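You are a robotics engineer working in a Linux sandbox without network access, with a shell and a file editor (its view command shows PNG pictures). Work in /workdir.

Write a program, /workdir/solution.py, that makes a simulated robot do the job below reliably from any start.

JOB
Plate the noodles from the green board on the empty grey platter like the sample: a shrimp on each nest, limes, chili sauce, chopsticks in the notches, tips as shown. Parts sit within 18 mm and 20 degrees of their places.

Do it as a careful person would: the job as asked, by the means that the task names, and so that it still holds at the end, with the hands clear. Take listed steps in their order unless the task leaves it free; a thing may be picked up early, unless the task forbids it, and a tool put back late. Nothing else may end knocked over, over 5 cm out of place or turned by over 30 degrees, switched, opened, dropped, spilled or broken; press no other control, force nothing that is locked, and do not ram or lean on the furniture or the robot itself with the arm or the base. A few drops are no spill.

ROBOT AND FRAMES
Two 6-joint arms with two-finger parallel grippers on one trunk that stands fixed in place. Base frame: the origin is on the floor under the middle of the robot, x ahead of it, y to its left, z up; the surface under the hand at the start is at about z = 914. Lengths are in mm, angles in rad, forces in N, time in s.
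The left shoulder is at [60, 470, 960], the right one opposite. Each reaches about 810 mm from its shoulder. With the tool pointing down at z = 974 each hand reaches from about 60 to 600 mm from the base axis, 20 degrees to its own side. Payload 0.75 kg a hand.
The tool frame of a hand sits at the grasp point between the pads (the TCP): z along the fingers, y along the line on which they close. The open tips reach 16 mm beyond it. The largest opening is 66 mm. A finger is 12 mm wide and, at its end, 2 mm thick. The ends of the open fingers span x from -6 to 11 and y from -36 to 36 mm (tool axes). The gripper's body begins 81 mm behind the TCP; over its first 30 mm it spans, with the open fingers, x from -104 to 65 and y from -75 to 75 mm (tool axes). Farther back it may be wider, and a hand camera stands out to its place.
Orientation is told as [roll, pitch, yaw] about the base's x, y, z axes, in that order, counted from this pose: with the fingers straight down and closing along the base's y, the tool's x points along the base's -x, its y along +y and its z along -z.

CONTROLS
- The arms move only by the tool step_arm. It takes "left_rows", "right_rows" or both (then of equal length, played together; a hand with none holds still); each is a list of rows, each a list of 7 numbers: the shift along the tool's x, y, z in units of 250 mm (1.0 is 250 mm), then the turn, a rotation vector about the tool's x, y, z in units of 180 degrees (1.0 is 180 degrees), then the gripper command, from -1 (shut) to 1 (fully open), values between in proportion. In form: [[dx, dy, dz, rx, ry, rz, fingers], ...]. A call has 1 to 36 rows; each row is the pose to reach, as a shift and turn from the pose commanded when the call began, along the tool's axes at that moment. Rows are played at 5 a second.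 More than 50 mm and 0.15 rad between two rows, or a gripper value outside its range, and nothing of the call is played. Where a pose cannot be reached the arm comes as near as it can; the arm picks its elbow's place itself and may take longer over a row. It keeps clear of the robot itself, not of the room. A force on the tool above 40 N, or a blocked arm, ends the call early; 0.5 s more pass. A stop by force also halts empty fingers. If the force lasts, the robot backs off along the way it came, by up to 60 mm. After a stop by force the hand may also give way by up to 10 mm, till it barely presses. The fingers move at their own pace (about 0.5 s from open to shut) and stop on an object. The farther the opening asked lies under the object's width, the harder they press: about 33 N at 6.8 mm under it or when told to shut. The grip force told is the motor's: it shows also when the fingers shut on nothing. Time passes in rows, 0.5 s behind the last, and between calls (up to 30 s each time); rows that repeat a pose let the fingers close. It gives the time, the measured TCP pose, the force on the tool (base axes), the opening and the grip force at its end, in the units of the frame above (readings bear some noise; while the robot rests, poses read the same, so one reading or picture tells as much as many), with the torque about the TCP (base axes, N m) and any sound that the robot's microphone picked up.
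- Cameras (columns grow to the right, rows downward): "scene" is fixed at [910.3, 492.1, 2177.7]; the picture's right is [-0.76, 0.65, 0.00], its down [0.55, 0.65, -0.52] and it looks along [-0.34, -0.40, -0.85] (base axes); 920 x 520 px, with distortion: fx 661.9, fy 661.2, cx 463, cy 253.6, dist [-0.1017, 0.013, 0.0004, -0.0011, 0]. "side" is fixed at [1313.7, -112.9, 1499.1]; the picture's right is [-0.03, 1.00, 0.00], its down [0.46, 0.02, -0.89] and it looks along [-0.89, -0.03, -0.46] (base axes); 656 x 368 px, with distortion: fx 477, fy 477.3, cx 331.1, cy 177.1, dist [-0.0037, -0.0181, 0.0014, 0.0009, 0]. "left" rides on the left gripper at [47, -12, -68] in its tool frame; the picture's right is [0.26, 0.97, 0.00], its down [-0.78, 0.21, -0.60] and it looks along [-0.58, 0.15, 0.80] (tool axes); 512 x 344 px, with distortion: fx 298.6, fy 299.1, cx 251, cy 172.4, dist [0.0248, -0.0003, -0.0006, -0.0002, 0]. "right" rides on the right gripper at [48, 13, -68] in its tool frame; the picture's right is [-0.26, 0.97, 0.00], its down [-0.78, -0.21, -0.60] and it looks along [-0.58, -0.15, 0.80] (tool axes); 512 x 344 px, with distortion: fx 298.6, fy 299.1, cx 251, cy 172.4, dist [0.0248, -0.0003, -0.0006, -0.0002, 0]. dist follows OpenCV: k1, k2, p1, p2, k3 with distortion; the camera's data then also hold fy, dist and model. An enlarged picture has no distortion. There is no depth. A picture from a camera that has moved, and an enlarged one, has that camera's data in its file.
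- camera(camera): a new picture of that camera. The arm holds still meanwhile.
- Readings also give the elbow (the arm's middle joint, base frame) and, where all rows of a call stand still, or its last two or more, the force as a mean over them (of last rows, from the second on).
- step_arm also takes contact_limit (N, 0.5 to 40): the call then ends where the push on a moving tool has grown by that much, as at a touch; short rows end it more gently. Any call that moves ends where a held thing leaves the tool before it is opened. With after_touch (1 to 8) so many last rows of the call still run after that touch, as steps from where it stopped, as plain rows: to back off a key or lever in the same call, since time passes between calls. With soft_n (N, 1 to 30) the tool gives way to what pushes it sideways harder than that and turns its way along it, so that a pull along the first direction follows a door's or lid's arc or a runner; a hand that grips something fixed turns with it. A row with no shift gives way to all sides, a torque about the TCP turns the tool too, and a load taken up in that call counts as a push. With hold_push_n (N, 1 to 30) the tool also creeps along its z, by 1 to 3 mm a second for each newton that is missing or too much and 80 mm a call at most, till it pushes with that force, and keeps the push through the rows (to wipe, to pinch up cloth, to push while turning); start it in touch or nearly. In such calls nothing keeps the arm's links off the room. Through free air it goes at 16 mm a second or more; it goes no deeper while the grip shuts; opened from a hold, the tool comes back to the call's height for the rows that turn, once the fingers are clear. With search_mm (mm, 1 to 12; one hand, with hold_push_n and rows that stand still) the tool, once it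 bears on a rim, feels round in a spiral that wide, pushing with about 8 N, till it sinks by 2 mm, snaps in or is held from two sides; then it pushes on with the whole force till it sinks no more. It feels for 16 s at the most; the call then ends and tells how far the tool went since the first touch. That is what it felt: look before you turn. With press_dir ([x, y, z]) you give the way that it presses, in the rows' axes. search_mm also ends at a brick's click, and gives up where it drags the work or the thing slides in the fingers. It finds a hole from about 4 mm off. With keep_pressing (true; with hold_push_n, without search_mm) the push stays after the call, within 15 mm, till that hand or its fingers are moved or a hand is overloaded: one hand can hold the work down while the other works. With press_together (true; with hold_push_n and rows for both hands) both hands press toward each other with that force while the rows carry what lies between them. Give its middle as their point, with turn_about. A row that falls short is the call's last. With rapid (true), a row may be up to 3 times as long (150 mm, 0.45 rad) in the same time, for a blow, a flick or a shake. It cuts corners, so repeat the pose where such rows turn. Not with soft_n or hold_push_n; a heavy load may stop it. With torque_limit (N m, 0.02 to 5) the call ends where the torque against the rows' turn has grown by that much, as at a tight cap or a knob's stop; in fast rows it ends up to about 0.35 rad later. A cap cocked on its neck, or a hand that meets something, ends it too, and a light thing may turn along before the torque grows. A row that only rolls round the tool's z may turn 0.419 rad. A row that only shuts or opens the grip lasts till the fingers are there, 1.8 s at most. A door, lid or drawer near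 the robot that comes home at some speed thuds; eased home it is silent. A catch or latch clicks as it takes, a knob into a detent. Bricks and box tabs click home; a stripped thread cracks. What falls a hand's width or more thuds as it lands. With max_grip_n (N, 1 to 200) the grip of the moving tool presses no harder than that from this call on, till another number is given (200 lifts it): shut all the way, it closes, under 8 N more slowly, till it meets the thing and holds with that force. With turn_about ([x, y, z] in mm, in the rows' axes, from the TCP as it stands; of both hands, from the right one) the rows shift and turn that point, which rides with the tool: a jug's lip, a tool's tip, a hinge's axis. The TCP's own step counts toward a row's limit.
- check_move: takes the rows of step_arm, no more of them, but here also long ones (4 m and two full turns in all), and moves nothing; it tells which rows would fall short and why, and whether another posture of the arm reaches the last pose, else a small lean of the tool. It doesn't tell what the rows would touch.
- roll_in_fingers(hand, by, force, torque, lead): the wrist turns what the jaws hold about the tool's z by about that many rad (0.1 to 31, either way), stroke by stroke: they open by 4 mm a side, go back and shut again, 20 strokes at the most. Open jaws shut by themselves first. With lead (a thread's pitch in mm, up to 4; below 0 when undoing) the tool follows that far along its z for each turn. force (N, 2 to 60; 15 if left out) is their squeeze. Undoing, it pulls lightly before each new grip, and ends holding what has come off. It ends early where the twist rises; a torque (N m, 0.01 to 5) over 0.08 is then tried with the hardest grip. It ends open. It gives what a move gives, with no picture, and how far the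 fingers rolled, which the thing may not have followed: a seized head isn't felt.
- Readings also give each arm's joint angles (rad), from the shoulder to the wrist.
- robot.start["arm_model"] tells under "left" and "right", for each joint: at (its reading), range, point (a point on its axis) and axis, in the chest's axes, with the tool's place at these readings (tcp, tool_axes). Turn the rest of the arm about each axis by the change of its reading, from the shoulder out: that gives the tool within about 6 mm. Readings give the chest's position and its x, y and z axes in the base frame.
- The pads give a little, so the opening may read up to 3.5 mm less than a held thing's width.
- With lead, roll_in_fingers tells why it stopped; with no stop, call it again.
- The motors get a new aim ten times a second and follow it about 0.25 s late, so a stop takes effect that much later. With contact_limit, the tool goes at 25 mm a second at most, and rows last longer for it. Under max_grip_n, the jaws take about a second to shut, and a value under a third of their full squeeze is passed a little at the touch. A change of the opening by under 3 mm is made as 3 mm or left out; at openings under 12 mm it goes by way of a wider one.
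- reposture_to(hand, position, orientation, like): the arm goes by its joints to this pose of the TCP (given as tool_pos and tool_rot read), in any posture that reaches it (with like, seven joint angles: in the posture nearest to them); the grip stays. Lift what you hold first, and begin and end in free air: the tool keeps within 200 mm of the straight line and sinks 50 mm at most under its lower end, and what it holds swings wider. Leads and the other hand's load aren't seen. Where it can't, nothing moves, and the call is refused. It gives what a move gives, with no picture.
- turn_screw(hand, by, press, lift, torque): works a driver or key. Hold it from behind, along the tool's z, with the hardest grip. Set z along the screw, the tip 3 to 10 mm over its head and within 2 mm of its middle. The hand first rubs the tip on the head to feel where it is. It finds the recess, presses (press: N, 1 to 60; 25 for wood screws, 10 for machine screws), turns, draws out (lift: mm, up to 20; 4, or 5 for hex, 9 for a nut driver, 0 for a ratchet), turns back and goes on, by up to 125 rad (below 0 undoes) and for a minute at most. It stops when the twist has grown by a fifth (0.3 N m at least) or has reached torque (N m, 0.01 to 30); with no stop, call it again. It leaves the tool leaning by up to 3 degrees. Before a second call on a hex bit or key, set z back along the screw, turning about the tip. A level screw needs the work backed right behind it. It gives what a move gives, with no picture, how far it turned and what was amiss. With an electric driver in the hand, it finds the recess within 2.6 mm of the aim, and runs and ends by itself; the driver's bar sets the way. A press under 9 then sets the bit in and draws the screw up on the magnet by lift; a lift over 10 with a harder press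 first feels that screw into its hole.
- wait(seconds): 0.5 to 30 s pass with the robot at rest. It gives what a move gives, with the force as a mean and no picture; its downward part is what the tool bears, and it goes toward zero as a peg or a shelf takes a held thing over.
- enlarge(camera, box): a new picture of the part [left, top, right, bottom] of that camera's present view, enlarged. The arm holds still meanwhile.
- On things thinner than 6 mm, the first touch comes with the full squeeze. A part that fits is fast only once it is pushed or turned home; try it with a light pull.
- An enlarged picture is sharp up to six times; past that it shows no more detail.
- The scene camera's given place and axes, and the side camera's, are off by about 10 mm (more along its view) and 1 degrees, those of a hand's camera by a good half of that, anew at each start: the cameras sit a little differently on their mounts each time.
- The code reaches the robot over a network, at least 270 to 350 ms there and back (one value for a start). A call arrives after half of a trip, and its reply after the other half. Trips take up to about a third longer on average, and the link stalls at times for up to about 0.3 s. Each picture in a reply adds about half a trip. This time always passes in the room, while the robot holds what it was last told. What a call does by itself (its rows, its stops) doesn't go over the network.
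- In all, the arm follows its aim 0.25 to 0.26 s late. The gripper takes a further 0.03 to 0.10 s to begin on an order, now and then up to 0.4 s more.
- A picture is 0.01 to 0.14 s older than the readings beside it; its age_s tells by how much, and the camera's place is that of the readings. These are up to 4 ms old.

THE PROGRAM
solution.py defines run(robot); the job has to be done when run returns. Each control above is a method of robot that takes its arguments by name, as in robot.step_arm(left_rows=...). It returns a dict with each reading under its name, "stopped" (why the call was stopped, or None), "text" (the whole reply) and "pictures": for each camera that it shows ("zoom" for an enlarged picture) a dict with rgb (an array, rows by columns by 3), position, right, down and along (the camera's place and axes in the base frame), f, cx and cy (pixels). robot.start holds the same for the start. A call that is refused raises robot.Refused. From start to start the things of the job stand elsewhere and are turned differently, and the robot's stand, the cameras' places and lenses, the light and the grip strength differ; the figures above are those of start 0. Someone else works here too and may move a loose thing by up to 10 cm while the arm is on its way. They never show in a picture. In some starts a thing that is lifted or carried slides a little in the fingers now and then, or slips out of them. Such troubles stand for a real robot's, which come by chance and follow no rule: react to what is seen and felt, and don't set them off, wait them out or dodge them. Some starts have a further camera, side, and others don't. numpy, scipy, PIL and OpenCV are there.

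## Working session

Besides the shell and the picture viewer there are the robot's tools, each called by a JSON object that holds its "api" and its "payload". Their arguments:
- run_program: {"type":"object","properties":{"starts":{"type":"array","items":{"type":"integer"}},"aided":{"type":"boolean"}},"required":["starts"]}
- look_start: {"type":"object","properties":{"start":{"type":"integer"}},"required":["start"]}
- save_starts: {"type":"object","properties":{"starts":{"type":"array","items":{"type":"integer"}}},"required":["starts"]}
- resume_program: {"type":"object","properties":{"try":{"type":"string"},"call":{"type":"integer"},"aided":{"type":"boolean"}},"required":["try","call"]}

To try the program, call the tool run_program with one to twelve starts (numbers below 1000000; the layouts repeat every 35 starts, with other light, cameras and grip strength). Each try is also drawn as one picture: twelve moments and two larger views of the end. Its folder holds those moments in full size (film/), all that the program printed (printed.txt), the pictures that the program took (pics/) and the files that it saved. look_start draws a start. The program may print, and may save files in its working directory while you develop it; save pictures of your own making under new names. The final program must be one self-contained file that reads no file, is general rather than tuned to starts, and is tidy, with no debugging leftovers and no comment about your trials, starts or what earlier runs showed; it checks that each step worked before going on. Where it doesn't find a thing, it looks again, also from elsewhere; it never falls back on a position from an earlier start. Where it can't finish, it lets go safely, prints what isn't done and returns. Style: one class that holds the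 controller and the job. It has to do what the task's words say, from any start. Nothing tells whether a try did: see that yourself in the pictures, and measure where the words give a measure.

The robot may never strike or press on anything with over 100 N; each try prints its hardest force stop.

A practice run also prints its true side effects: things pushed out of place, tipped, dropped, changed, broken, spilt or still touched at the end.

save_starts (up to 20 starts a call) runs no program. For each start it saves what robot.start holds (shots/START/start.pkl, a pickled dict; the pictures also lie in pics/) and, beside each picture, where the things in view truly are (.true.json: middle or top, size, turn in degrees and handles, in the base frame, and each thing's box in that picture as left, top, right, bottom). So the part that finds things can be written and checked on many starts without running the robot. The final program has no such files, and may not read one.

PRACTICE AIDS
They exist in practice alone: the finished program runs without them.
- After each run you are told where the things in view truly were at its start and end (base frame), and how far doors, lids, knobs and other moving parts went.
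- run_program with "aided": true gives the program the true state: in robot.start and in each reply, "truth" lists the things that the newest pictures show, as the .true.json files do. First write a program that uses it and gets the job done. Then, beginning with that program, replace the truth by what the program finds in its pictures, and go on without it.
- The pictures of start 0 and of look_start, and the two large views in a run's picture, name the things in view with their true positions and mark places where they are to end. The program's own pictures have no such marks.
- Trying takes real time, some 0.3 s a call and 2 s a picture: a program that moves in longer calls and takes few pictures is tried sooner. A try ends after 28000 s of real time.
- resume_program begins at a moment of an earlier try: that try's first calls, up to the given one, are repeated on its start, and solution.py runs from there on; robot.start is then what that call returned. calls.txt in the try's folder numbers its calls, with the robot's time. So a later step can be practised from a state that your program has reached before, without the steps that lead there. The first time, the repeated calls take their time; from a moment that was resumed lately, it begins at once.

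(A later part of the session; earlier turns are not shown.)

```bash
cd /workdir; cat src/a_base.py src/a_grip.py
```

```text
"""Plate noodle nests, shrimps, limes, chili sauce and chopsticks like the sample.

The outlines of the platter, the board and the fingers calibrate the cameras and the arms. Then the
program repeats one round until every place is filled: survey the counter, plan a grip for the next
part, check the part with the hand's camera, carry it over (by way of a free spot where one grip or
one arm does not do) and look at the result. Lengths are in mm and angles in rad.
"""
from itertools import product
from types import SimpleNamespace as Record

import cv2
import numpy as np
from scipy.linalg import null_space
from scipy.spatial import ConvexHull
from scipy.spatial.transform import Rotation

# ------------------------------------------------------------------------------------------ geometry
# Poses are 4 x 4 matrices. These helpers also take stacks of them.

X, Y, Z = np.eye(3)
DOWN = np.diag([-1.0, 1.0, -1.0])


def turn(vector):
    vector = np.asarray(vector, float)
    return Rotation.from_rotvec(vector.reshape(-1, 3)).as_matrix().reshape(*vector.shape, 3)


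def about(axis, angle):
    return turn(np.multiply.outer(angle, axis))


def pose(rotation=np.eye(3), position=np.zeros(3)):
    result = np.zeros(np.broadcast_shapes(np.shape(rotation)[:-2], np.shape(position)[:-1]) + (4, 4))
    result[..., :3, :3], result[..., :3, 3], result[..., 3, 3] = rotation, position, 1
    return result


def inverse(frame):
    back = frame[..., :3, :3].swapaxes(-1, -2)
    return pose(back, -(back @ frame[..., :3, 3:])[..., 0])


def transform(frame, points):
    return points @ frame[..., :3, :3].swapaxes(-1, -2) + frame[..., None, :3, 3]


def twist(step):
    """The pose that six numbers give: a shift and a rotation vector."""
    return pose(turn(step[..., 3:]), step[..., :3])


def difference(start, end):
    """The twist that leads from one pose to another, in the axes of the first."""
    change = inverse(start) @ end
    vectors = Rotation.from_matrix(change[..., :3, :3].reshape(-1, 3, 3)).as_rotvec()
    return np.concatenate([change[..., :3, 3], vectors.reshape(*change.shape[:-2], 3)], -1)


def shifted(frame, shift):
    return pose(frame[..., :3, :3], frame[..., :3, 3] + shift)


def heading(frame):
    return np.arctan2(frame[..., 1, 0] - frame[..., 0, 1], frame[..., 0, 0] + frame[..., 1, 1])


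def lean(frame):
    return np.arccos(np.clip(frame[..., 2, 2], -1, 1))


def wrapped(angle):
    return (angle + np.pi) % (2 * np.pi) - np.pi


def grid(*axes):
    return np.stack(np.meshgrid(*axes, indexing='ij'), -1).reshape(-1, len(axes)).astype(float)


def unit(vectors):
    return vectors / np.linalg.norm(vectors, axis=-1, keepdims=True)


def lookup(image, pixels, mode=cv2.INTER_LINEAR):
    """The image's values at an array of (column, row) pairs."""
    flat = np.atleast_2d(pixels.reshape(-1, *pixels.shape[-2:])).astype(np.float32)
    values = cv2.remap(image, flat, None, mode, borderMode=cv2.BORDER_REPLICATE)
    return values.reshape(pixels.shape[:-1] + image.shape[2:])


# ------------------------------------------------------------------------------------------ the arms

SIDE = {'left': -1, 'right': 1}
UPPER_ARM, FOREARM, HAND = np.array([60.0, 0.0, 300.0]), 300.0, 199.7
JOINT_RANGE = np.array([[-2.0, -1.7, 0.46, -2.0, 0.2, -2.9], [2.0, 1.15, 3.0, 2.0, 2.1, 2.9]])  # the part that is used
STRETCH = 601.0  # farthest that the wrist is taken from the shoulder


def shoulder(hand):
    return np.array([60.0, -470.0 * SIDE[hand], 960.0])


def tool_of(hand, joints):
    """Forward kinematics. All joints turn about +z or +y here, on both arms."""
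    frame = pose(position=shoulder(hand))
    links = (0 * Z, 0 * Z, UPPER_ARM, FOREARM * Z, 0 * Z, 0 * Z)
    for k, (axis, link) in enumerate(zip((Z, Y, Y, Z, Y, Z), links)):
        frame = frame @ pose(about(axis, joints[..., k]), link)
    return frame @ pose(position=HAND * Z)


def wrist_of(hand, tool):
    return tool[..., :3, 3] - HAND * tool[..., :3, 2] - shoulder(hand)


def joints_of(hand, tool):
    """Inverse kinematics, elbow up."""
    wrist, upper = wrist_of(hand, tool), np.linalg.norm(UPPER_ARM)
    span = np.clip(np.linalg.norm(wrist, axis=-1), 20, upper + FOREARM - 0.01)
    bearing = np.arctan2(wrist[..., 1], wrist[..., 0])
    rise = np.arctan2(wrist[..., 2], np.hypot(wrist[..., 0], wrist[..., 1]))
    rise = rise + np.arccos((upper ** 2 + span ** 2 - FOREARM ** 2) / (2 * upper * span))
    bend = np.arccos((span ** 2 - upper ** 2 - FOREARM ** 2) / (2 * upper * FOREARM))
    lift, pitch = np.arctan2(UPPER_ARM[2], UPPER_ARM[0]) - rise, np.pi / 2 - rise + bend
    rest = about(Y, -pitch) @ about(Z, -bearing) @ tool[..., :3, :3]
    return np.stack([bearing, lift, pitch - lift, np.arctan2(rest[..., 1, 2], rest[..., 0, 2]), lean(rest),
                     np.arctan2(rest[..., 2, 1], -rest[..., 2, 0])], -1)


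def slack(hand, joints):
    """How far each joint sags under the arm's weight, and how far friction holds it off that place."""
    out = np.hypot(*wrist_of(hand, tool_of(hand, joints))[:2]) / 1000 - 0.5
    return (np.radians([0, 1.25 + 2.52 * out, 0.48, 0, 0.06, 0]),
            np.radians([0.14, max(0.83 + 1.81 * out, 0.2), 0.35, 0.11, 0.15, 0.15]))


# ------------------------------------------------------------------------------------------ shapes


def solid(pieces, spacing, part=lambda points, normals: np.zeros(len(points), int)):
    """A shape made of convex pieces, with evenly spread points on its surface, each in a part of it."""
    hulls, rng, samples = [ConvexHull(piece) for piece in pieces], np.random.default_rng(0), []
    for hull in hulls:
        corners = hull.points[hull.simplices]
        areas = np.linalg.norm(np.cross(corners[:, 1] - corners[:, 0], corners[:, 2] - corners[:, 0]), axis=1)
        faces = rng.choice(len(areas), int(20 * hull.area / spacing ** 2) + 1, p=areas / areas.sum())
        points = np.einsum('nk,nkd->nd', rng.dirichlet(np.ones(3), len(faces)), corners[faces])
        depth = np.min([(points @ other.equations[:, :3].T + other.equations[:, 3]).max(1) for other in hulls], 0)
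        samples.append(np.c_[points, hull.equations[faces, :3]][depth > -0.1])
    samples = np.vstack(samples)
    cells = np.c_[np.round(samples[:, :3] / spacing), np.round(samples[:, 3:] * 0.75)]
    _, cell, counts = np.unique(cells, axis=0, return_inverse=True, return_counts=True)
    means = np.stack([np.bincount(cell.ravel(), column) for column in samples.T], 1) / counts[:, None]
    points, normals = means[counts > 2, :3], unit(means[counts > 2, 3:])
    corners = np.vstack([hull.points[hull.vertices] for hull in hulls])
    corners = corners[np.unique(np.round(corners / spacing * 1.5), axis=0, return_index=True)[1]]
    return Record(pieces=pieces, planes=[hull.equations for hull in hulls], points=points, normals=normals,
                  areas=counts[counts > 2] * spacing ** 2 / 20, parts=part(points, normals),
                  skin=np.vstack([points, corners]))


def lathe(radii, heights):
    angles = np.linspace(0, 2 * np.pi, 28, endpoint=False)
    return np.vstack([np.c_[r * np.cos(angles), r * np.sin(angles), 0 * angles + z] for r, z in zip(radii, heights)])


def ball(x, y, z, radius):
    return lathe(radius * np.sin(np.linspace(0.2, 2.94, 8)), radius * np.cos(np.linspace(0.2, 2.94, 8)))[::2] + (x, y, z)


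def lime_shape():
    """A 60 degree wedge that lies on a cut face, with its edge along x and its skin toward +y."""
    along, across = grid(np.linspace(0, np.pi, 17), np.linspace(0, np.pi / 3, 6)).T
    points = np.c_[27.3 * np.cos(along), 24.9 * np.sin(along) * np.cos(across), 24.9 * np.sin(along) * np.sin(across)]
    return solid([points - (0, 12.6, 10.4)], 3.5, lambda points, normals: (normals[:, 1] > 0.05).astype(int))


def shrimp_shape():
    """A curl that is open toward -y, with its head at +x."""
    joints = [ball(*row) for row in ((15.5, 2.3, 1, 8), (9.6, 8.8, 1, 8.8), (1.3, 12, 1, 8.7), (-8.7, 9.8, 0.8, 7.7),
                                     (-14.2, 3.3, 0.5, 7.2), (-16, -4, 0.5, 5.5), (-14.2, -12.4, 0.5, 3.8))]
    tail = np.vstack([ball(-12.7, -14, 0.7, 4.7), ball(-11.4, -19.6, 0.7, 3.3), ball(-6.4, -12.2, 1, 2.4)])
    return solid([np.vstack(pair) for pair in zip(joints, joints[1:])] + [tail], 3.5,
                 lambda points, normals: (points[:, 1] < -11).astype(int))


def stick_shape():
    """A square chopstick along y, with its bare tip at +y."""
    lengths = np.linspace(-110, 110, 23)
    halves = np.interp(lengths, (-110, 60, 110), (4.1, 3.3, 2.4))
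    return solid([np.vstack([grid((-h, h), (y,), (-h, h)) for y, h in zip(lengths, halves)])], 4,
                 lambda points, normals: (points[:, 1] > 60).astype(int))


def board_shape():
    rounding = ball(0, 0, 0, 3.5)
    return solid([np.vstack([rounding + corner for corner in grid((-167, 167), (-121.7, 121.7), (3.5, 6.5))])], 40)


COUNTER = 914.0
FINGER = np.vstack([grid((-2.1, 7.8), (0, 1.8), (16,)), grid((-25, 24), (6.3,), (-48,)), grid((-13, 20.6), (29.8,), (-48,))])
FINGERS = {side: solid([FINGER * (1, side, 1)], 5) for side in (1, -1)}
TRAYS = {'platter': solid([grid((-160.2, 160.2), (-85, 85), (16.8, 17))], 40), 'board': board_shape()}
TRAY_SIZE = {'platter': (320, 170), 'board': (340, 250)}
PLATTER_FLOOR, PLATTER_RIM, BOARD_TOP, NOTCHES = 5.0, 18.0, 10.0, (108.0, 134.0)

# Each kind of part: its number, its shape about its middle, half its height, whether it is round, and for
# each part of its surface how well each colour speaks for it.
KINDS = {
    'nest': Record(count=3, half=15, round=True, looks=[{'nest': 1, 'shrimp': 0.35, 'flesh': 0.3}],
                   shape=solid([lathe((24.3, 27.9, 28.7, 28.3, 26, 23.9), (-15, -11, -4, 4, 11, 15))], 5)),
    'shrimp': Record(count=3, half=7, round=False, shape=shrimp_shape(),
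                     looks=[{'shrimp': 1, 'red': 0.5, 'nest': 0.15}, {'red': 2, 'shrimp': 0.2}]),
    'lime': Record(count=2, half=10.4, round=False, shape=lime_shape(),
                   looks=[{'flesh': 1, 'skin': 0.5}, {'skin': 1, 'flesh': 0.55}]),
    'dish': Record(count=1, half=11, round=True, looks=[{'blue': 1, 'red': 0.3}, {'red': 1, 'blue': 0.8}],
                   shape=solid([lathe((20.6, 24.8, 25.6, 26.5), (-11, -8, -1, 11))], 5,
                               lambda points, normals: (normals[:, 2] > 0.9).astype(int))),
    'stick': Record(count=2, half=4, round=False, shape=stick_shape(),
                    looks=[{'red': 1, 'shrimp': 0.2}, {'shrimp': 0.9, 'nest': 0.7, 'counter': 0.4}]),
}
for _name, _kind in KINDS.items():
    _kind.play = np.array([5, 5, 0, 0.05, 0, 0.04] if _name == 'stick' else [5, 5, 0, 0.25, 0.25, 0.3])

# ------------------------------------------------------------------------------------------ pictures

# A pixel's features are log(R/G), log(G/B) and log(G), all relative to the counter's, and the log of its
# texture. Each colour is a sum of Gaussians: weight, means, deviations, correlation of the first two.
COLOURS = (
    ('counter', 2.28, (0.00, 0.00, 0.00, -4.46), (0.013, 0.026, 0.10, 0.32), 0.56),
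    ('counter', 0.69, (-0.01, -0.05, -0.01, -3.91), (0.035, 0.076, 0.21, 0.72), 0.91),
    ('counter', 0.80, (0.07, 0.05, -0.35, -4.10), (0.060, 0.080, 0.35, 0.50), 0.60),
    ('board', 1.97, (-0.40, -0.16, -0.54, -3.86), (0.031, 0.031, 0.16, 0.47), 0.00),
    ('board', 0.30, (-0.38, -0.14, -0.90, -3.50), (0.070, 0.060, 0.30, 0.70), 0.00),
    ('platter', 1.43, (-0.19, -0.38, -0.20, -4.31), (0.011, 0.021, 0.14, 0.35), 0.31),
    ('platter', 0.57, (-0.18, -0.36, -0.49, -3.33), (0.020, 0.044, 0.27, 0.70), 0.71),
    ('robot', 0.99, (-0.08, -0.21, -1.52, -3.36), (0.047, 0.082, 0.27, 0.62), 0.75),
    ('nest', 0.72, (0.02, 0.31, -0.07, -2.59), (0.038, 0.136, 0.19, 0.52), 0.70),
    ('nest', 0.27, (0.00, 0.33, -0.35, -1.75), (0.100, 0.200, 0.31, 0.47), 0.50),
    ('shrimp', 0.53, (0.07, 0.12, 0.05, -2.14), (0.053, 0.073, 0.17, 0.52), 0.70),
    ('shrimp', 0.46, (0.18, 0.20, -0.46, -1.45), (0.120, 0.137, 0.32, 0.42), 0.71),
    ('skin', 0.50, (-0.57, 0.72, -0.36, -2.38), (0.071, 0.190, 0.23, 0.66), -0.37),
    ('flesh', 0.50, (-0.27, 0.29, -0.03, -2.69), (0.064, 0.179, 0.22, 0.94), -0.07),
    ('blue', 0.22, (-0.31, -0.48, -0.50, -1.17), (0.096, 0.090, 0.27, 0.47), 0.39),
    ('blue', 0.28, (-0.57, -0.48, -0.73, -2.49), (0.156, 0.062, 0.21, 0.80), 0.49),
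    ('red', 0.71, (0.50, -0.11, -0.68, -1.46), (0.185, 0.166, 0.29, 0.76), 0.41),
    ('red', 0.29, (0.81, -0.15, -1.41, -0.88), (0.163, 0.089, 0.36, 0.59), 0.34),
)
SURFACES = {'counter': (0, 0, 0), 'board': (-0.40, -0.16, -0.52), 'platter': (-0.19, -0.38, -0.22)}
NEUTRAL = 0.4  # evidence that speaks neither for a part nor against it


def rays_of(view, pixels):
    return np.concatenate([(pixels - view.centre) / view.f, np.ones_like(pixels[..., :1])], -1)


def project(view, points):
    """Pixels of points that are given in the camera's frame."""
    return points[..., :2] / np.maximum(points[..., 2:], 1e-3) * view.f + view.centre


def white_balance(features, white):
    """The counter's colour: the offset that best explains these pixels as counter, board or platter."""
    offsets = features[:, None, :3] - np.array(list(SURFACES.values()))
    for width in (0.12, 0.08, 0.05, 0.04, 0.03, 0.03):
        weights = np.exp(-0.5 * (((offsets - white) / (width, width, 0.3)) ** 2).sum(-1))
        white = (np.einsum('nk,nkc->c', weights, offsets) + 5 * white) / (weights.sum() + 5)
    return white


def develop(picture, white):
    """A picture without distortion, with its features and the chance of each colour at each pixel."""
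    rgb, f, centre = picture['rgb'], picture['f'], np.array([picture['cx'], picture['cy']])
    height, width = rgb.shape[:2]
    lens, ideal = ([[f, 0, centre[0]], [0, fy, centre[1]], [0, 0, 1]] for fy in (picture.get('fy', f), f))
    source = cv2.initUndistortRectifyMap(np.array(lens), np.array(picture.get('dist', [0.0] * 5)), None,
                                         np.array(ideal), (width, height), cv2.CV_32FC2)[0]
    axes = Rotation.from_matrix(np.array([picture[name] for name in ('right', 'down', 'along')]).T).as_matrix()
    view = Record(f=f, centre=centre, told=pose(axes, picture['position']),
                  hidden=((source < 2) | (source > (width - 3, height - 3))).any(-1))
    logs = np.log(cv2.GaussianBlur(lookup(rgb.astype(np.float32), source), (0, 0), 0.9) + 6)
    colour = np.dstack([logs[..., 0] - logs[..., 1], logs[..., 1] - logs[..., 2], logs[..., 1]])
    rays = rays_of(view, np.indices((width, height)).T.astype(np.float32)) @ axes.T
    depth = (view.told[2, 3] - COUNTER - 10) / np.maximum(-rays[..., 2], 0.1)
    spots = view.told[:2, 3] + rays[::8, ::8, :2] * depth[::8, ::8, None]
    view.white = white_balance(colour[::8, ::8][(np.abs(spots - (450, 150)) < (170, 650)).all(-1)], white)
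    colour -= view.white.astype(np.float32)
    slope = sum(gain * cv2.Sobel(colour[..., k], -1, d, 1 - d, scale=1 / 8) ** 2
                for k, gain in ((0, 9), (2, 1)) for d in (0, 1))
    texture = np.log(cv2.medianBlur(np.sqrt(slope), 5) * np.sqrt(f / depth).astype(np.float32) + 0.004)
    channels, view.chance = [*cv2.split(colour), texture], {}
    for name, weight, means, deviations, link in COLOURS:
        a, b, light, rough = ((channel - m) / d for channel, m, d in zip(channels, means, deviations))
        distance = (a - link * b) ** 2 / (1 - link ** 2) + b * b + light * light + rough * rough
        peak = float(weight / np.prod(deviations) / np.sqrt(1 - link ** 2))
        view.chance[name] = view.chance.get(name, 0) + peak * np.exp(-0.5 * np.minimum(distance, 80))
    total = sum(view.chance.values()) + 0.003
    view.chance = {name: density / total for name, density in view.chance.items()}
    view.colour = colour * np.array([1, 1, 0.5], np.float32)
    return view


def silhouette(view, shape, placed, margin=0):
    """The pixels that a shape covers; placed is its pose in the camera's frame."""
    mask = np.zeros(view.hidden.shape, np.uint8)
    for piece in shape.pieces:
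        points = transform(placed, piece)
        if (points[:, 2] > 8).sum() > 2:
            hull = cv2.convexHull(np.round(8 * project(view, points[points[:, 2] > 8])).astype(np.int32))
            cv2.fillConvexPoly(mask, hull, 1, shift=3)
            if margin:
                cv2.polylines(mask, [hull], True, 1, 2 * margin, shift=3)
    return mask > 0


def outline(view, shape, placed, hidden, spacing):
    """Points along the visible outline of a shape, in its own frame, and their outward normals in the picture."""
    eye, points, normals = inverse(placed)[:3, 3], [], []
    for piece, planes in zip(shape.pieces, shape.planes):
        axis, rays = -planes[np.argmax(planes @ np.append(eye, 1)), :3], piece - eye
        flat = rays @ null_space([axis]) / np.maximum(rays @ axis, 1e-3)[:, None]
        corners = piece[cv2.convexHull(flat.astype(np.float32), returnPoints=False)[:, 0]]
        sides = np.roll(corners, -1, 0) - corners
        across = np.cross(sides, unit(corners + sides / 2 - eye))
        ends = np.append(0, np.cumsum(np.linalg.norm(across, axis=1)))
        side, share = np.divmod(np.interp(np.arange(spacing / 2, ends[-1], spacing), ends, np.arange(len(ends))), 1)
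        side = side.astype(int)
        points.append(corners[side] + share[:, None] * sides[side])
        normals.append(across[side] * np.sign((across[side] * (points[-1] - piece.mean(0))).sum(1))[:, None])
    points, normals = np.vstack(points), unit(np.vstack(normals) @ placed[:2, :3].T)
    seen = transform(placed, points)
    if len(shape.pieces) > 1:
        hidden = hidden | silhouette(view, shape, placed)
    covered = lookup(hidden.view(np.uint8), project(view, seen) + 2 * normals, cv2.INTER_NEAREST)
    keep = (seen[:, 2] > 10) & (covered == 0)
    return points[keep], normals[keep]


def find_edges(view, evidence, pixels, normals, reach, band):
    """Along each normal, the offset to the colour step where the evidence ends, and how clear that is (0 to 1)."""
    offsets = np.arange(-reach - band - 2, reach + band + 3)
    lines, at = pixels[:, None] + offsets[:, None] * normals[:, None], np.arange(band + 2, len(offsets) - band - 2)
    colour, sums = lookup(view.colour, lines), np.cumsum(lookup(evidence, lines), 1)
    step = np.linalg.norm(colour[:, at + 1] + colour[:, at + 2] - colour[:, at - 1] - colour[:, at - 2], axis=2) / 2
    ending = (sums[:, at - 2] - sums[:, at - 2 - band] - sums[:, at + 1 + band] + sums[:, at + 1]) / band
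    peak = np.pad((step[:, 1:-1] >= step[:, :-2]) & (step[:, 1:-1] > step[:, 2:]), ((0, 0), (1, 1)))
    peak &= lookup(view.hidden.view(np.uint8), lines[:, at], cv2.INTER_NEAREST) == 0
    clear = peak * np.minimum(step / 0.15, 1) * np.clip(1.5 * ending, 0.1, 1)
    best = ((clear + 0.2 * peak * step) * np.exp(-(offsets[at] / reach) ** 2)).argmax(1).clip(1, len(at) - 2)
    before, top, after = (step[np.arange(len(best)), best + k] for k in (-1, 0, 1))
    fine = np.clip(0.5 * (before - after) / np.minimum(before - 2 * top + after, -1e-6), -1, 1)
    return offsets[at][best] + fine, clear[np.arange(len(best)), best]


def fit_outlines(sights, mean, spread, reaches):
    """Update a Gaussian estimate so that shapes lie on their outlines in pictures. Gives its new mean and covariance.

    A sight has a view, a shape, its evidence picture, a mask of what hides it, a spacing, and place: the shape's
    pose in the camera's frame for a state. It gets share: how much of its outline was found (nan if none is in view).
    """
    state, prior = mean.copy(), np.linalg.inv(spread)
    slopes = [difference(sight.place(mean), sight.place(mean + 1e-5 * np.eye(len(mean)))) / 1e-5 for sight in sights]
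    for reach in reaches:
        information, pull = prior.copy(), prior @ (mean - state)
        for sight, slope in zip(sights, slopes):
            view, placed, sight.share = sight.view, sight.place(state), np.nan
            points, normals = outline(view, sight.shape, placed, sight.hidden, sight.spacing)
            if len(points) < 8:
                continue
            seen = transform(placed, points)
            scale = view.f / seen[:, 2]
            pixel_reach = int(np.clip(reach * np.median(scale), 3, 90))
            offsets, clear = find_edges(view, sight.evidence, project(view, seen), normals, pixel_reach,
                                        int(np.clip(2 * np.median(scale), 2, 6)))
            push = np.c_[normals, -(normals * seen[:, :2]).sum(1) / seen[:, 2]] @ placed[:3, :3] * scale[:, None]
            jacobian = np.c_[push, np.cross(points, push)] @ slope.T
            noise = max(pixel_reach / 3, 0.9)
            weights = clear / (1 + (offsets / noise) ** 2)
            sight.share = np.mean(weights > 0.25)
            sight.debug = points, normals, offsets / scale, clear
            weights = weights / noise ** 2 / max(3, len(points) / 25)
            information += jacobian.T @ (weights[:, None] * jacobian)
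            pull += jacobian.T @ (weights * offsets)
        state += np.linalg.solve(information, pull)
    return state, np.linalg.inv(information)


def evidence_for(view, kind, hidden):
    """One picture for each part of the kind's surface."""
    layers = np.dstack([sum(gain * view.chance[name] for name, gain in look.items()) for look in KINDS[kind].looks])
    layers[hidden] = NEUTRAL
    return layers


def agreement(view, kind, evidence, placed):
    """For poses in the camera's frame: the area (square pixels) that speaks for the part, and its whole area."""
    shape = KINDS[kind].shape
    seen = transform(placed.astype(np.float32), shape.points.astype(np.float32))
    facing = -np.einsum('...d,...d', seen, shape.normals @ placed[..., :3, :3].swapaxes(-1, -2))
    areas = np.maximum(facing, 0) * shape.areas * view.f ** 2 / np.maximum(seen[..., 2], 50) ** 3
    found = lookup(evidence, project(view, seen))[..., np.arange(len(shape.parts)), shape.parts]
    return (areas * (found - NEUTRAL)).sum(-1), areas.sum(-1)


def climb(judge, starts, spread, rounds, rng):
    """Random search from each start. judge gives corrected poses and their values."""
    best, top = judge(starts)
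    for k in range(rounds):
        steps = rng.normal(size=(len(best), 40, 6)) * rng.uniform(0, 1.4, (len(best), 40, 6)) * spread * 0.78 ** k
        tried, values = judge(pose(best[:, None, :3, :3] @ turn(steps[..., 3:]), best[:, None, :3, 3] + steps[..., :3]))
        rows, winners = np.arange(len(best)), values.argmax(1)
        better = values[rows, winners] > top
        best[better], top[better] = tried[rows, winners][better], values[rows, winners][better]
    return best[top.argmax()], top.max()


# ------------------------------------------------------------------------------------------ the counter from above

MAP_ORIGIN, MAP_SIZE = np.array([220.0, -480.0]), (500, 1180)  # one pixel is one mm


def relief(name):
    """Heights of a tray over the counter, in a picture about its middle with two pixels to the mm."""
    u, v = np.meshgrid(np.arange(-360, 361) / 2, np.arange(-270, 271) / 2)
    length, width = TRAY_SIZE[name]
    if name == 'board':
        rests = (np.abs(np.abs(u + 40) - 65) < 6) & (np.abs(v + 73) < 37)
        heights = np.where(rests, BOARD_TOP + 14, BOARD_TOP)
    else:
        notch = np.clip(PLATTER_RIM + 2 * (np.abs(u[..., None] - NOTCHES).min(-1) - 6.5), PLATTER_RIM - 4, PLATTER_RIM)
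        heights = np.where((np.abs(u) < length / 2 - 6) & (np.abs(v) < width / 2 - 6), PLATTER_FLOOR, notch)
    return np.where((np.abs(u) <= length / 2) & (np.abs(v) <= width / 2), heights, 0).astype(np.float32)


RELIEFS = {name: relief(name) for name in TRAYS}


def height_at(heights, points):
    return lookup(heights, points[..., :2] - MAP_ORIGIN, cv2.INTER_NEAREST)


def lowered(shape, poses, heights):
    """The poses moved up or down until the shape just touches the ground."""
    points = transform(poses, shape.skin)
    return shifted(poses, (height_at(heights, points) - points[..., 2]).max(-1)[..., None] * Z)


def with_things(heights, things, margin=0):
    """The height map with these things standing on it, each wider by a margin."""
    pieces = [transform(thing.pose, piece) for thing in things for piece in KINDS[thing.kind].shape.pieces]
    tops = np.zeros_like(heights)
    for points in sorted(pieces, key=lambda points: points[:, 2].max()):
        hull, top = cv2.convexHull(np.round(points[:, :2] - MAP_ORIGIN).astype(np.int32)), float(points[:, 2].max())
        cv2.polylines(cv2.fillConvexPoly(tops, hull, top), [hull], True, top, max(2 * margin, 1))
    return np.maximum(heights, tops)


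def grown(heights, margin):
    """The height map with all that stands out made wider by a margin."""
    square = cv2.dilate(heights, np.ones((margin // 2 * 2 + 1,) * 2, np.uint8))
    return cv2.dilate(square, cv2.getStructuringElement(cv2.MORPH_CROSS, (3, 3)), iterations=margin - margin // 2)


def from_above(view, image, height, step):
    """A picture laid on the map at a height (one number, or a map with that step)."""
    spots = grid(np.arange(0, MAP_SIZE[1], step), np.arange(0, MAP_SIZE[0], step))[:, ::-1] + MAP_ORIGIN
    spots = spots.reshape(-1, len(range(0, MAP_SIZE[0], step)), 2)
    points = np.dstack([spots, np.broadcast_to(height, spots.shape[:2])])
    return lookup(image, project(view, transform(inverse(view.pose), points))), spots


# ------------------------------------------------------------------------------------------ grips and places

OPEN, TIP = 66.0, np.array([2.85, 0.0, 16.0])


def finger_points():
    """Points on the finger on the +y side, with y counted from the face of its tip."""
    sections = []
    for back in (0, 3, 6, 10, 14, 19, 25, 32, 40, 50, 64, 78):
        low, high, inner, outer = (np.interp(back, (0, 64), ends) for ends in ((-2.1, -25), (7.8, 25), (0, 6.3), (1.8, 30)))
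        sections.append(grid(np.linspace(low, high, 3), (inner, outer), (16 - back,)))
    return np.vstack(sections)


FINGER_POINTS = finger_points()
BODY_POINTS = np.vstack([grid((-25, 0, 25), np.linspace(-75, 75, 9), (-76, -100)), grid((45, 65), (-27, -9, 9, 27), (-76, -105)),
                         grid(np.linspace(-120, -40, 5), (-22, 0, 22), (-97, -140))])


def fingers_at(tools, openings, points=FINGER_POINTS):
    """The points of both fingers for stacks of tool poses and openings."""
    aside = tools[..., None, :3, 1] * np.asarray(openings)[..., None, None] / 2
    return np.concatenate([transform(tools, points * (1, side, 1)) + side * aside for side in (1, -1)], -2)


def grip_table(kind, sites, depths, sways):
    """The ways to hold a part, as tool poses in its frame. Those of one family differ only in depth and sway.

    A site is the point between the pads, the bearing of the closing line from y (degrees), the width there and a
    cost. The tips reach past it by a depth. The tool tilts about the closing line and sways across it.
    """
    rows = np.array([(*site, flip, tilt, *depth, *sway, family)
                     for family, (site, flip, tilt) in enumerate(product(sites, (0, 180), range(-48, 49, 8)))
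                     for depth in depths for sway in sways])
    bearing, width, site_cost, flip, tilt, depth, depth_cost, sway, sway_cost, family = rows[:, 3:].T
    axes = about(Z, np.radians(bearing)) @ about(X, np.radians(sway)) @ about(Y, np.radians(tilt))
    axes = axes @ DOWN @ about(Z, np.radians(flip))
    tools = pose(axes, rows[:, :3]) @ pose(position=np.outer(depth, Z) - TIP)
    openings = np.minimum(width + 13, OPEN)
    points = fingers_at(tools, openings, FINGER_POINTS[:42])
    gaps = np.min([(points @ planes[:, :3].T + planes[:, 3]).max(-1) for planes in KINDS[kind].shape.planes], (0, 2))
    table = dict(tools=tools, widths=width, openings=openings, costs=site_cost + depth_cost + sway_cost, families=family,
                 clears_floor=points[..., 2].min(1) > KINDS[kind].shape.skin[:, 2].min() + 1.2)
    return Record(**{name: column[gaps > 1.5] for name, column in table.items()})


def turn_table(axis, degrees, cost):
    """Turns that a part may be given; cost is that of the largest."""
    angles = np.radians(degrees)
    return Record(poses=pose(about(axis, angles)), costs=cost * (angles / max(np.abs(angles).max(), 1e-9)) ** 2)


LEVEL = ((0, 0),)
GRIPS = {
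    'nest': grip_table('nest', [(0, 0, -2, 0, 57, 0)], ((7, 0), (3, 0.6)), LEVEL),
    'dish': grip_table('dish', [(0, 0, 1, 0, 51.5, 0)], ((7, 0), (3, 0.6)), LEVEL),
    'lime': grip_table('lime', [(0, 1, -4.4, 0, 21, 0), (0, -8, -6, 90, 52, 2)], ((3, 0), (1, 0.4), (-1, 1)),
                       ((-10, 0), (0, 0.1), (-22, 0.5), (12, 0.8))),
    'shrimp': grip_table('shrimp', [(1, 2.8, 1, 88, 45, 0), (1, -0.6, 1, 101, 45.5, 0.1), (3.5, 6, 1, 73, 41, 0.4),
                                    (-1.7, 3.2, 1, 117, 43, 0.4), (0.7, -3.2, 1, 143, 47, 1),
                                    (1.3, 12, 1, 0, 17, 0.5), (-8.7, 9.8, 1, 30, 15.5, 0.8)],
                         ((5, 0), (3, 0.5)), ((0, 0), (-6, 0.3), (6, 0.3))),
    'stick': grip_table('stick', [(0, y, 0, 90, 7.4, cost) for y, cost in ((-10, 0), (-35, 0.5), (15, 0.5), (-55, 1.5))],
                        ((5, 0), (2, 0.2), (0.3, 0.5), (-1, 1)), LEVEL),
}
GRIP_FORCE = {'nest': 4, 'shrimp': 4, 'lime': 4, 'dish': 12, 'stick': 25}
NO_TURN, ANY_TURN = turn_table(Z, [0], 0), turn_table(Z, range(-180, 180, 12), 0)
LEEWAY = {'nest': ANY_TURN, 'dish': ANY_TURN, 'shrimp': turn_table(Z, (-7, 0, 7), 0.6), 'lime': turn_table(Z, (-7, 0, 7), 0.6),
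          'stick': turn_table(Y, range(-30, 31, 10), 1.5)}

# The sample, in the platter's frame (x toward the notches), in the order of the task: kind, x, y and turn in degrees.
SAMPLE = (*(('nest', x, 35.5, 0) for x in (31, -42.5, -116)), *(('shrimp', x, 36.5, 20) for x in (31, -42.5, -116)),
          ('lime', -40.5, -42, 0), ('lime', -112.5, -42, 0), ('dish', 40, -41, 0), *(('stick', x, -3.5, 0) for x in NOTCHES))
```

```bash
cd /workdir; cat src/b_see.py
```

```text
# The calibration is one vector. Each entry: its prior deviations.
CALIBRATION = {
    'scene': (12, 12, 20, 0.018, 0.018, 0.018),
    'platter': (25, 25, 0.08), 'board': (25, 25, 0.08),
    **{(hand, 'joints'): (0.012, 0.004, 0.005, 0.045, 0.035, 0.05) for hand in SIDE},
    **{(hand, 'base'): (5, 4, 1) for hand in SIDE},
    **{(hand, 'tool'): (0.8, 0.5, 0.5) for hand in SIDE},
    **{(hand, 'eye'): (4, 4, 7, 0.006, 0.006, 0.006) for hand in SIDE},
    **{(camera, 'shake'): (0.4, 0.4, 0.4, 0.002, 0.002, 0.002) for camera in ('scene', *SIDE)},
}
SLOT = {name: slice(end - len(CALIBRATION[name]), end)
        for name, end in zip(CALIBRATION, np.cumsum([len(entry) for entry in CALIBRATION.values()]))}
RELAY_COST = 2.0
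POSE_SPREAD = np.diag(np.square([2, 2, 2, 0.07, 0.07, 0.07]))


class Plater:
    """The controller and the job."""

    def __init__(self, robot):
        self.robot, self.readings, self.rng = robot, robot.start, np.random.default_rng(0)
        self.spread = np.diag(np.concatenate(list(CALIBRATION.values())) ** 2.0)
        self.state = np.zeros(len(self.spread))
        self.white = {camera: np.array([0.2, 0.35, 5.0]) for camera in ('scene', *SIDE)}
        self.mount = {hand: inverse(self.read_tool(hand)) @ develop(robot.start['pictures'][hand], self.white[hand]).told
                      for hand in SIDE}
        self.scene_mount = develop(robot.start['pictures']['scene'], self.white['scene']).told
        self.aim = {hand: joints_of(hand, self.read_tool(hand)) for hand in SIDE}
        self.grip, self.unsure = dict.fromkeys(SIDE, 1.0), dict.fromkeys(SIDE, 2)
        self.things, self.held, self.notch_vote, self.ground = [], None, 0.0, None

    # -------------------------------------------------------------------------------------- where things are

    def read_tool(self, hand):
        axes = Rotation.from_euler('xyz', self.readings[hand + '_tool_rot']).as_matrix() @ DOWN
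        return pose(axes, self.readings[hand + '_tool_pos'])

    def true_tool(self, hand, joints, state):
        tool = tool_of(hand, joints + state[..., SLOT[hand, 'joints']]) @ self.flange(hand, state)
        return shifted(tool, state[..., SLOT[hand, 'base']])

    @staticmethod
    def flange(hand, state):
        return pose(position=state[..., SLOT[hand, 'tool']]) @ twist(state[..., SLOT[hand, 'shake']])

    def tool(self, hand):
        """Where the tool truly is."""
        return self.true_tool(hand, joints_of(hand, self.read_tool(hand)), self.state)

    def joints_for(self, hand, tool):
        """The joint readings at which the tool is truly at this pose."""
        tool = shifted(tool, -self.state[SLOT[hand, 'base']]) @ inverse(self.flange(hand, self.state))
        return joints_of(hand, tool) - self.state[SLOT[hand, 'joints']]

    def eye(self, hand, state):
        return self.mount[hand] @ twist(state[..., SLOT[hand, 'eye']])

    def camera(self, view, state):
        if view.name == 'scene':
            return view.told @ twist(state[..., SLOT['scene']] + state[..., SLOT['scene', 'shake']])
        joints = joints_of(view.name, view.told @ inverse(self.mount[view.name]))
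        return self.true_tool(view.name, joints, state) @ self.eye(view.name, state)

    def tray(self, name, state=None):
        place = (self.state if state is None else state)[..., SLOT[name]]
        return pose(about(Z, place[..., 2]), place * (1, 1, 0) + COUNTER * Z)

    def nearest_tray(self, thing):
        return min(TRAYS, key=lambda name: (np.abs((inverse(self.tray(name)) @ thing.pose)[:2, 3]) - np.array(TRAY_SIZE[name]) / 2).max())

    def forget(self, name, value=0.0):
        slot = SLOT[name]
        self.state[slot], self.spread[slot], self.spread[:, slot] = value, 0, 0
        self.spread[slot, slot] = np.diag(np.square(CALIBRATION[name]))

    def map_ground(self):
        self.ground = np.full(MAP_SIZE[::-1], COUNTER, np.float32)
        for name, heights in RELIEFS.items():
            back = 2 * (inverse(self.tray(name)) @ pose(position=np.append(MAP_ORIGIN, 0)))[:2, [0, 1, 3]]
            back[:, 2] += np.array(heights.shape[::-1]) // 2
            laid = cv2.warpAffine(heights, back, MAP_SIZE, flags=cv2.INTER_NEAREST | cv2.WARP_INVERSE_MAP)
            self.ground = np.maximum(self.ground, COUNTER + laid)
        self.wider_ground = {margin: grown(self.ground, margin) for margin in (2, 6, 14)}

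    def support(self, kind):
        """The height map that a part of this kind can lie on."""
        return with_things(self.ground, [thing for thing in self.things if kind == 'shrimp' and thing.kind == 'nest'])

    # -------------------------------------------------------------------------------------- seeing

    def picture(self, camera, points=None):
        """A new view; of the scene camera enlarged so that it just shows these points."""
        if points is None:
            picture = self.robot.camera(camera=camera)['pictures'][camera]
        else:
            lens = self.robot.start['pictures'][camera]
            seen = transform(inverse(self.scene_mount @ twist(self.state[SLOT['scene']])), points)
            flat = seen[:, :2] / seen[:, 2:]
            pixels = flat * (1 + lens['dist'][0] * (flat ** 2).sum(1, keepdims=True)) * lens['f'] + (lens['cx'], lens['cy'])
            whole = np.array(lens['rgb'].shape[1::-1])
            size = whole * np.clip((np.ptp(pixels, axis=0) / whole).max(), 1 / 6, 1)
            corner = np.clip((pixels.min(0) + pixels.max(0) - size) / 2, 0, whole - size)
            picture = self.robot.enlarge(camera=camera, box=[int(v) for v in (*corner, *(corner + size))])['pictures']['zoom']
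        view = develop(picture, self.white[camera])
        view.name, self.white[camera] = camera, view.white
        self.forget((camera, 'shake'))
        view.pose, view.frame = self.camera(view, self.state), view.hidden
        if camera in SIDE:
            view.opening = self.readings[camera + '_gripper_width']
            self.hide_fingers(view)
        return view

    def finger_sights(self, view):
        return [Record(view=view, shape=shape, evidence=view.chance['robot'], hidden=view.frame, spacing=1,
                       place=lambda state, y=side * view.opening / 2: inverse(self.eye(view.name, state)) @ pose(position=y * Y))
                for side, shape in FINGERS.items()]

    def hide_fingers(self, view):
        view.hidden = view.frame.copy()
        for sight in self.finger_sights(view):
            view.hidden |= silhouette(view, sight.shape, sight.place(self.state), 4)

    def fit_fingers(self, view, reaches):
        """Find the place of a hand's camera on the hand."""
        view.hidden, sights = view.frame, self.finger_sights(view)
        state, spread = fit_outlines(sights, self.state, self.spread, reaches)
        found = all(sight.share > 0.5 for sight in sights)
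        if found:
            self.state, self.spread = state, spread
        self.hide_fingers(view)
        return found

    def find_trays(self, view, names):
        """Find trays anew, as rectangles of their colour and size. The sample's platter is the less empty one."""
        for name in names:
            chance, spots = from_above(view, view.chance[name], COUNTER + 12, 2)
            mask = ((chance > 0.5) & (spots[..., 0] > 265)).astype(np.uint8)
            count, labels = cv2.connectedComponents(cv2.morphologyEx(mask, cv2.MORPH_OPEN, np.ones((3, 3), np.uint8)))
            best = None
            for label in range(1, count):
                inside = spots[labels == label].astype(np.float32)
                middle, size, angle = cv2.minAreaRect(inside)
                if np.abs(np.array(sorted(size)[::-1]) - TRAY_SIZE[name]).max() < 45 and len(inside) > (best or (0,))[0]:
                    best = len(inside), (*middle, np.radians(angle + 90 * (size[0] < size[1])))
            if best is None:
                return False
            old = self.state[SLOT[name]][2]
            self.forget(name, (*best[1][:2], old + wrapped(2 * (best[1][2] - old)) / 2))
        self.map_ground()
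        return True

    def cover(self, view, things, margin=3):
        hidden = view.hidden.copy()
        for thing in things:
            hidden |= silhouette(view, KINDS[thing.kind].shape, inverse(view.pose) @ thing.pose, margin)
        return hidden

    def tray_sights(self, view):
        """The platter is seen by the top of its rim, the board together with its dark sides."""
        hidden = self.cover(view, self.things + [self.held] * bool(self.held))
        evidence = {name: np.exp(-((view.colour[..., :2] - np.float32(SURFACES[name][:2])) ** 2).sum(-1) / 0.013)
                    for name in TRAYS}
        evidence['board'] = np.clip(-5 * view.colour[..., 2] - 1.75, evidence['board'], 1)
        return [Record(name=name, view=view, shape=shape, hidden=hidden, spacing=4, evidence=evidence[name],
                       place=lambda state, name=name: inverse(self.camera(view, state)) @ self.tray(name, state))
                for name, shape in TRAYS.items()]

    def fit_trays(self, views, reaches):
        """Refine the calibration on the trays' outlines. Gives the sights that do not match."""
        sights = [sight for view in views for sight in self.tray_sights(view)]
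        state, spread = fit_outlines(sights, self.state, self.spread, reaches)
        wrong = [sight for sight in sights if sight.share < 0.4]
        self.sights = sights
        if wrong:
            state, spread = fit_outlines([sight for sight in sights if sight.share >= 0.4], self.state, self.spread, reaches)
        for thing in self.things:
            nearest = self.nearest_tray(thing)
            thing.pose = self.tray(nearest, state) @ inverse(self.tray(nearest)) @ thing.pose
        self.state, self.spread = state, spread
        for view in views:
            view.pose = self.camera(view, state)
        self.map_ground()
        return wrong

    def orient_board(self, view):
        """Turn the board's frame so that its rests lie under the red chopsticks."""
        strip = grid(np.arange(-130, 20, 2), np.arange(-105, -40), (BOARD_TOP + 18,))
        placed = inverse(view.pose) @ self.tray('board')
        here, opposite = (lookup(view.chance['red'], project(view, transform(placed, strip * (k, k, 1)))).sum() for k in (1, -1))
        if opposite > here:
            self.state[SLOT['board']][2] += np.pi
            self.map_ground()

    def weigh_notches(self, view):
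        """Add to the vote on which end of the platter has the notches: there the rim's brightness varies."""
        rims = np.array([grid(end * np.arange(96, 147), side * np.array([80.5, 82, 83.5]), (17,))
                         for end in (1, -1) for side in (1, -1)])
        pixels = project(view, transform(inverse(view.pose) @ self.tray('platter'), rims))
        if not lookup(self.cover(view, self.things).view(np.uint8), pixels, cv2.INTER_NEAREST).any():
            light = lookup(view.colour, pixels)[..., 2].reshape(2, 2, -1, 3)
            variation = np.abs(light[:, :, 3:] - light[:, :, :-3]).mean((1, 2, 3))
            self.notch_vote += np.log(variation[0] / variation[1])

    def judge(self, view, kind, hidden, near):
        """A function that lays poses of a part down and tells how well they match the picture."""
        evidence, heights, back = evidence_for(view, kind, hidden), self.support(kind), inverse(view.pose)
        area = agreement(view, kind, evidence, back @ near)[1].mean() * (1 - NEUTRAL)

        def judge(poses):
            poses = lowered(KINDS[kind].shape, poses, heights)
            rise = poses[..., 2, 3] - near[..., 2, 3].mean()
            return poses, agreement(view, kind, evidence, back @ poses)[0] / area - 0.015 * rise
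        return judge

    def quality(self, view, thing, hidden):
        """The share of a thing that is in view, and how well that share matches (1 is best)."""
        placed = inverse(view.pose) @ thing.pose
        evidence = evidence_for(view, thing.kind, hidden)
        match, area = agreement(view, thing.kind, evidence, placed)
        evidence[~hidden] = NEUTRAL + 1
        visible = agreement(view, thing.kind, evidence, placed)[0]
        return visible / area, match / max(visible, 1e-6) / (1 - NEUTRAL)

    def polish(self, view, thing, hidden):
        """Fit a thing's outline, with what was known of its pose as the prior."""
        kind, placed = KINDS[thing.kind], inverse(view.pose) @ thing.pose
        evidence = np.minimum(evidence_for(view, thing.kind, view.frame).max(-1), 1)
        sight = Record(view=view, shape=kind.shape, evidence=evidence, hidden=hidden, spacing=2,
                       place=lambda step: placed @ twist(step))
        step, spread = fit_outlines([sight], np.zeros(6), thing.spread, (3, 3, 2, 2, 1.5, 1.2))
        thing.edge = sight.share
        if sight.share > 0.35:
            thing.pose, thing.spread = thing.pose @ twist(step), spread + POSE_SPREAD / 40

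    def in_front(self, view, thing):
        distance = [np.linalg.norm(other.pose[:3, 3] - view.pose[:3, 3]) - 2 * other.pose[2, 3]
                    for other in (thing, *self.things)]
        nearer = [other for other, d in zip(self.things, distance[1:]) if d < distance[0] and other is not thing]
        return nearer + [self.held] * bool(self.held)

    def seat(self, thing):
        """Give a newly found thing its prior: sure in height and tilt where it lies flat."""
        flat = lean(thing.pose) < 0.12
        if flat:
            level = pose(about(Z, heading(thing.pose)), thing.pose[:3, 3])
            thing.pose = lowered(KINDS[thing.kind].shape, level, self.support(thing.kind))
        thing.spread = POSE_SPREAD * (np.array([1, 1, 0.1, 0.2, 0.2, 1]) if flat else 2)

    def track(self, view):
        """Refine the things that this view shows, and drop those that are no longer there."""
        for thing in list(self.things):
            hidden = self.cover(view, self.in_front(view, thing))
            visible, match = self.quality(view, thing, hidden)
            if visible < 0.35 or np.linalg.norm(thing.pose[:3, 3] - view.pose[:3, 3]) > view.f / 0.8:
                continue
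            judge = self.judge(view, thing.kind, hidden, thing.pose)
            found, value = climb(judge, thing.pose[None], KINDS[thing.kind].play * 0.6, 7, self.rng)
            moved = Record(kind=thing.kind, pose=found)
            new_visible, new_match = self.quality(view, moved, hidden)
            if new_match * new_visible > match * visible + 0.08:
                thing.pose, match = found, new_match
                self.seat(thing)
            thing.match = match
            if match < 0.55:
                self.things = [other for other in self.things if other is not thing]
            else:
                self.polish(view, thing, hidden)
                thing.view = view if visible > 0.5 else thing.view

    def detect(self, view):
        """Look for the parts that are not known yet."""
        for name, kind in KINDS.items():
            for attempt in range(kind.count + 2):
                if sum(thing.kind == name for thing in self.things + [self.held] * bool(self.held)) == kind.count:
                    break
                others = [thing for thing in self.things if not (name == 'shrimp' and thing.kind == 'nest')]
                hidden = self.cover(view, others + [self.held] * bool(self.held), 1)
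                if attempt == 0:
                    guesses = self.guesses(view, name, hidden)
                starts = next(guesses, None)
                if starts is None:
                    break
                judge = self.judge(view, name, hidden, starts)
                found = climb(judge, starts, kind.play, 12, self.rng)[0]
                thing = Record(kind=name, pose=found, view=view, failures=0)
                visible, thing.match = self.quality(view, thing, hidden)
                if visible > 0.5 and thing.match > 0.7:
                    self.seat(thing)
                    self.polish(view, thing, self.cover(view, self.in_front(view, thing)))
                    self.things.append(thing)

    def guesses(self, view, name, hidden):
        """Yield groups of starting poses, one for each likely place of a part, from its outline as seen from above."""
        kind, heights = KINDS[name], self.support(name)[::2, ::2]
        evidence = evidence_for(view, name, hidden)[..., 0] * ~hidden
        if name == 'shrimp':
            evidence += view.chance['red'] * ~hidden
        elif name != 'stick':
            evidence = evidence_for(view, name, hidden).max(-1) * ~hidden
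        above, spots = from_above(view, evidence, heights + kind.half, 2)
        above[self.out_of_bounds(spots)] = 0
        above[np.linalg.norm(spots - view.pose[:2, 3], axis=-1) > view.f / 0.6] = 0
        angles, size = np.linspace(0, 2 * np.pi, 90 if name == 'stick' else 1, endpoint=False), 57 if name == 'stick' else 16
        responses = []
        for angle in angles:
            points = kind.shape.points[kind.shape.parts == 0] if name == 'stick' else kind.shape.points
            template = np.zeros((2 * size + 1,) * 2, np.float32)
            hull = cv2.convexHull(np.round((points @ about(Z, angle).T)[:, :2] / 2 + size).astype(np.int32))
            cv2.fillConvexPoly(template, hull, 1)
            responses.append(cv2.filter2D(above, -1, template / template.sum(), borderType=cv2.BORDER_CONSTANT))
        response, angle_at = np.max(responses, 0), angles[np.argmax(responses, 0)]
        while response.max() > 0.3:
            at = np.unravel_index(response.argmax(), response.shape)
            spot, angle = np.append(spots[at], heights[at] + kind.half), angle_at[at]
            local = (spots - spots[at]) @ about(Z, angle)[:2, :2]
            response[np.linalg.norm(local / ((12, 130) if name == 'stick' else 36), axis=-1) < 1] = 0
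            if name == 'stick':
                yield pose(about(Z, np.array([angle, angle + np.pi])), spot - np.outer((0, 50), about(Z, angle)[:, 1]))
            else:
                yield pose(about(Z, np.linspace(0, 2 * np.pi, 2 if kind.round else 8, endpoint=False)), spot)

    def out_of_bounds(self, spots):
        """Spots that belong to the sample, the stove or the robot."""
        platter = np.abs(transform(inverse(self.tray('platter')), np.dstack([spots, spots[..., :1]]))[..., :2])
        beyond = spots[..., 1] < self.tray('platter')[1, 3] - 130
        return (spots[..., 0] < 262) | (spots[..., 0] > 690) | beyond & (platter > (175, 100)).any(-1)

    def observe(self, view, reaches=(3, 2, 1.5)):
        wrong = self.fit_trays([view], reaches)
        self.track(view)
        self.detect(view)
        return wrong
```

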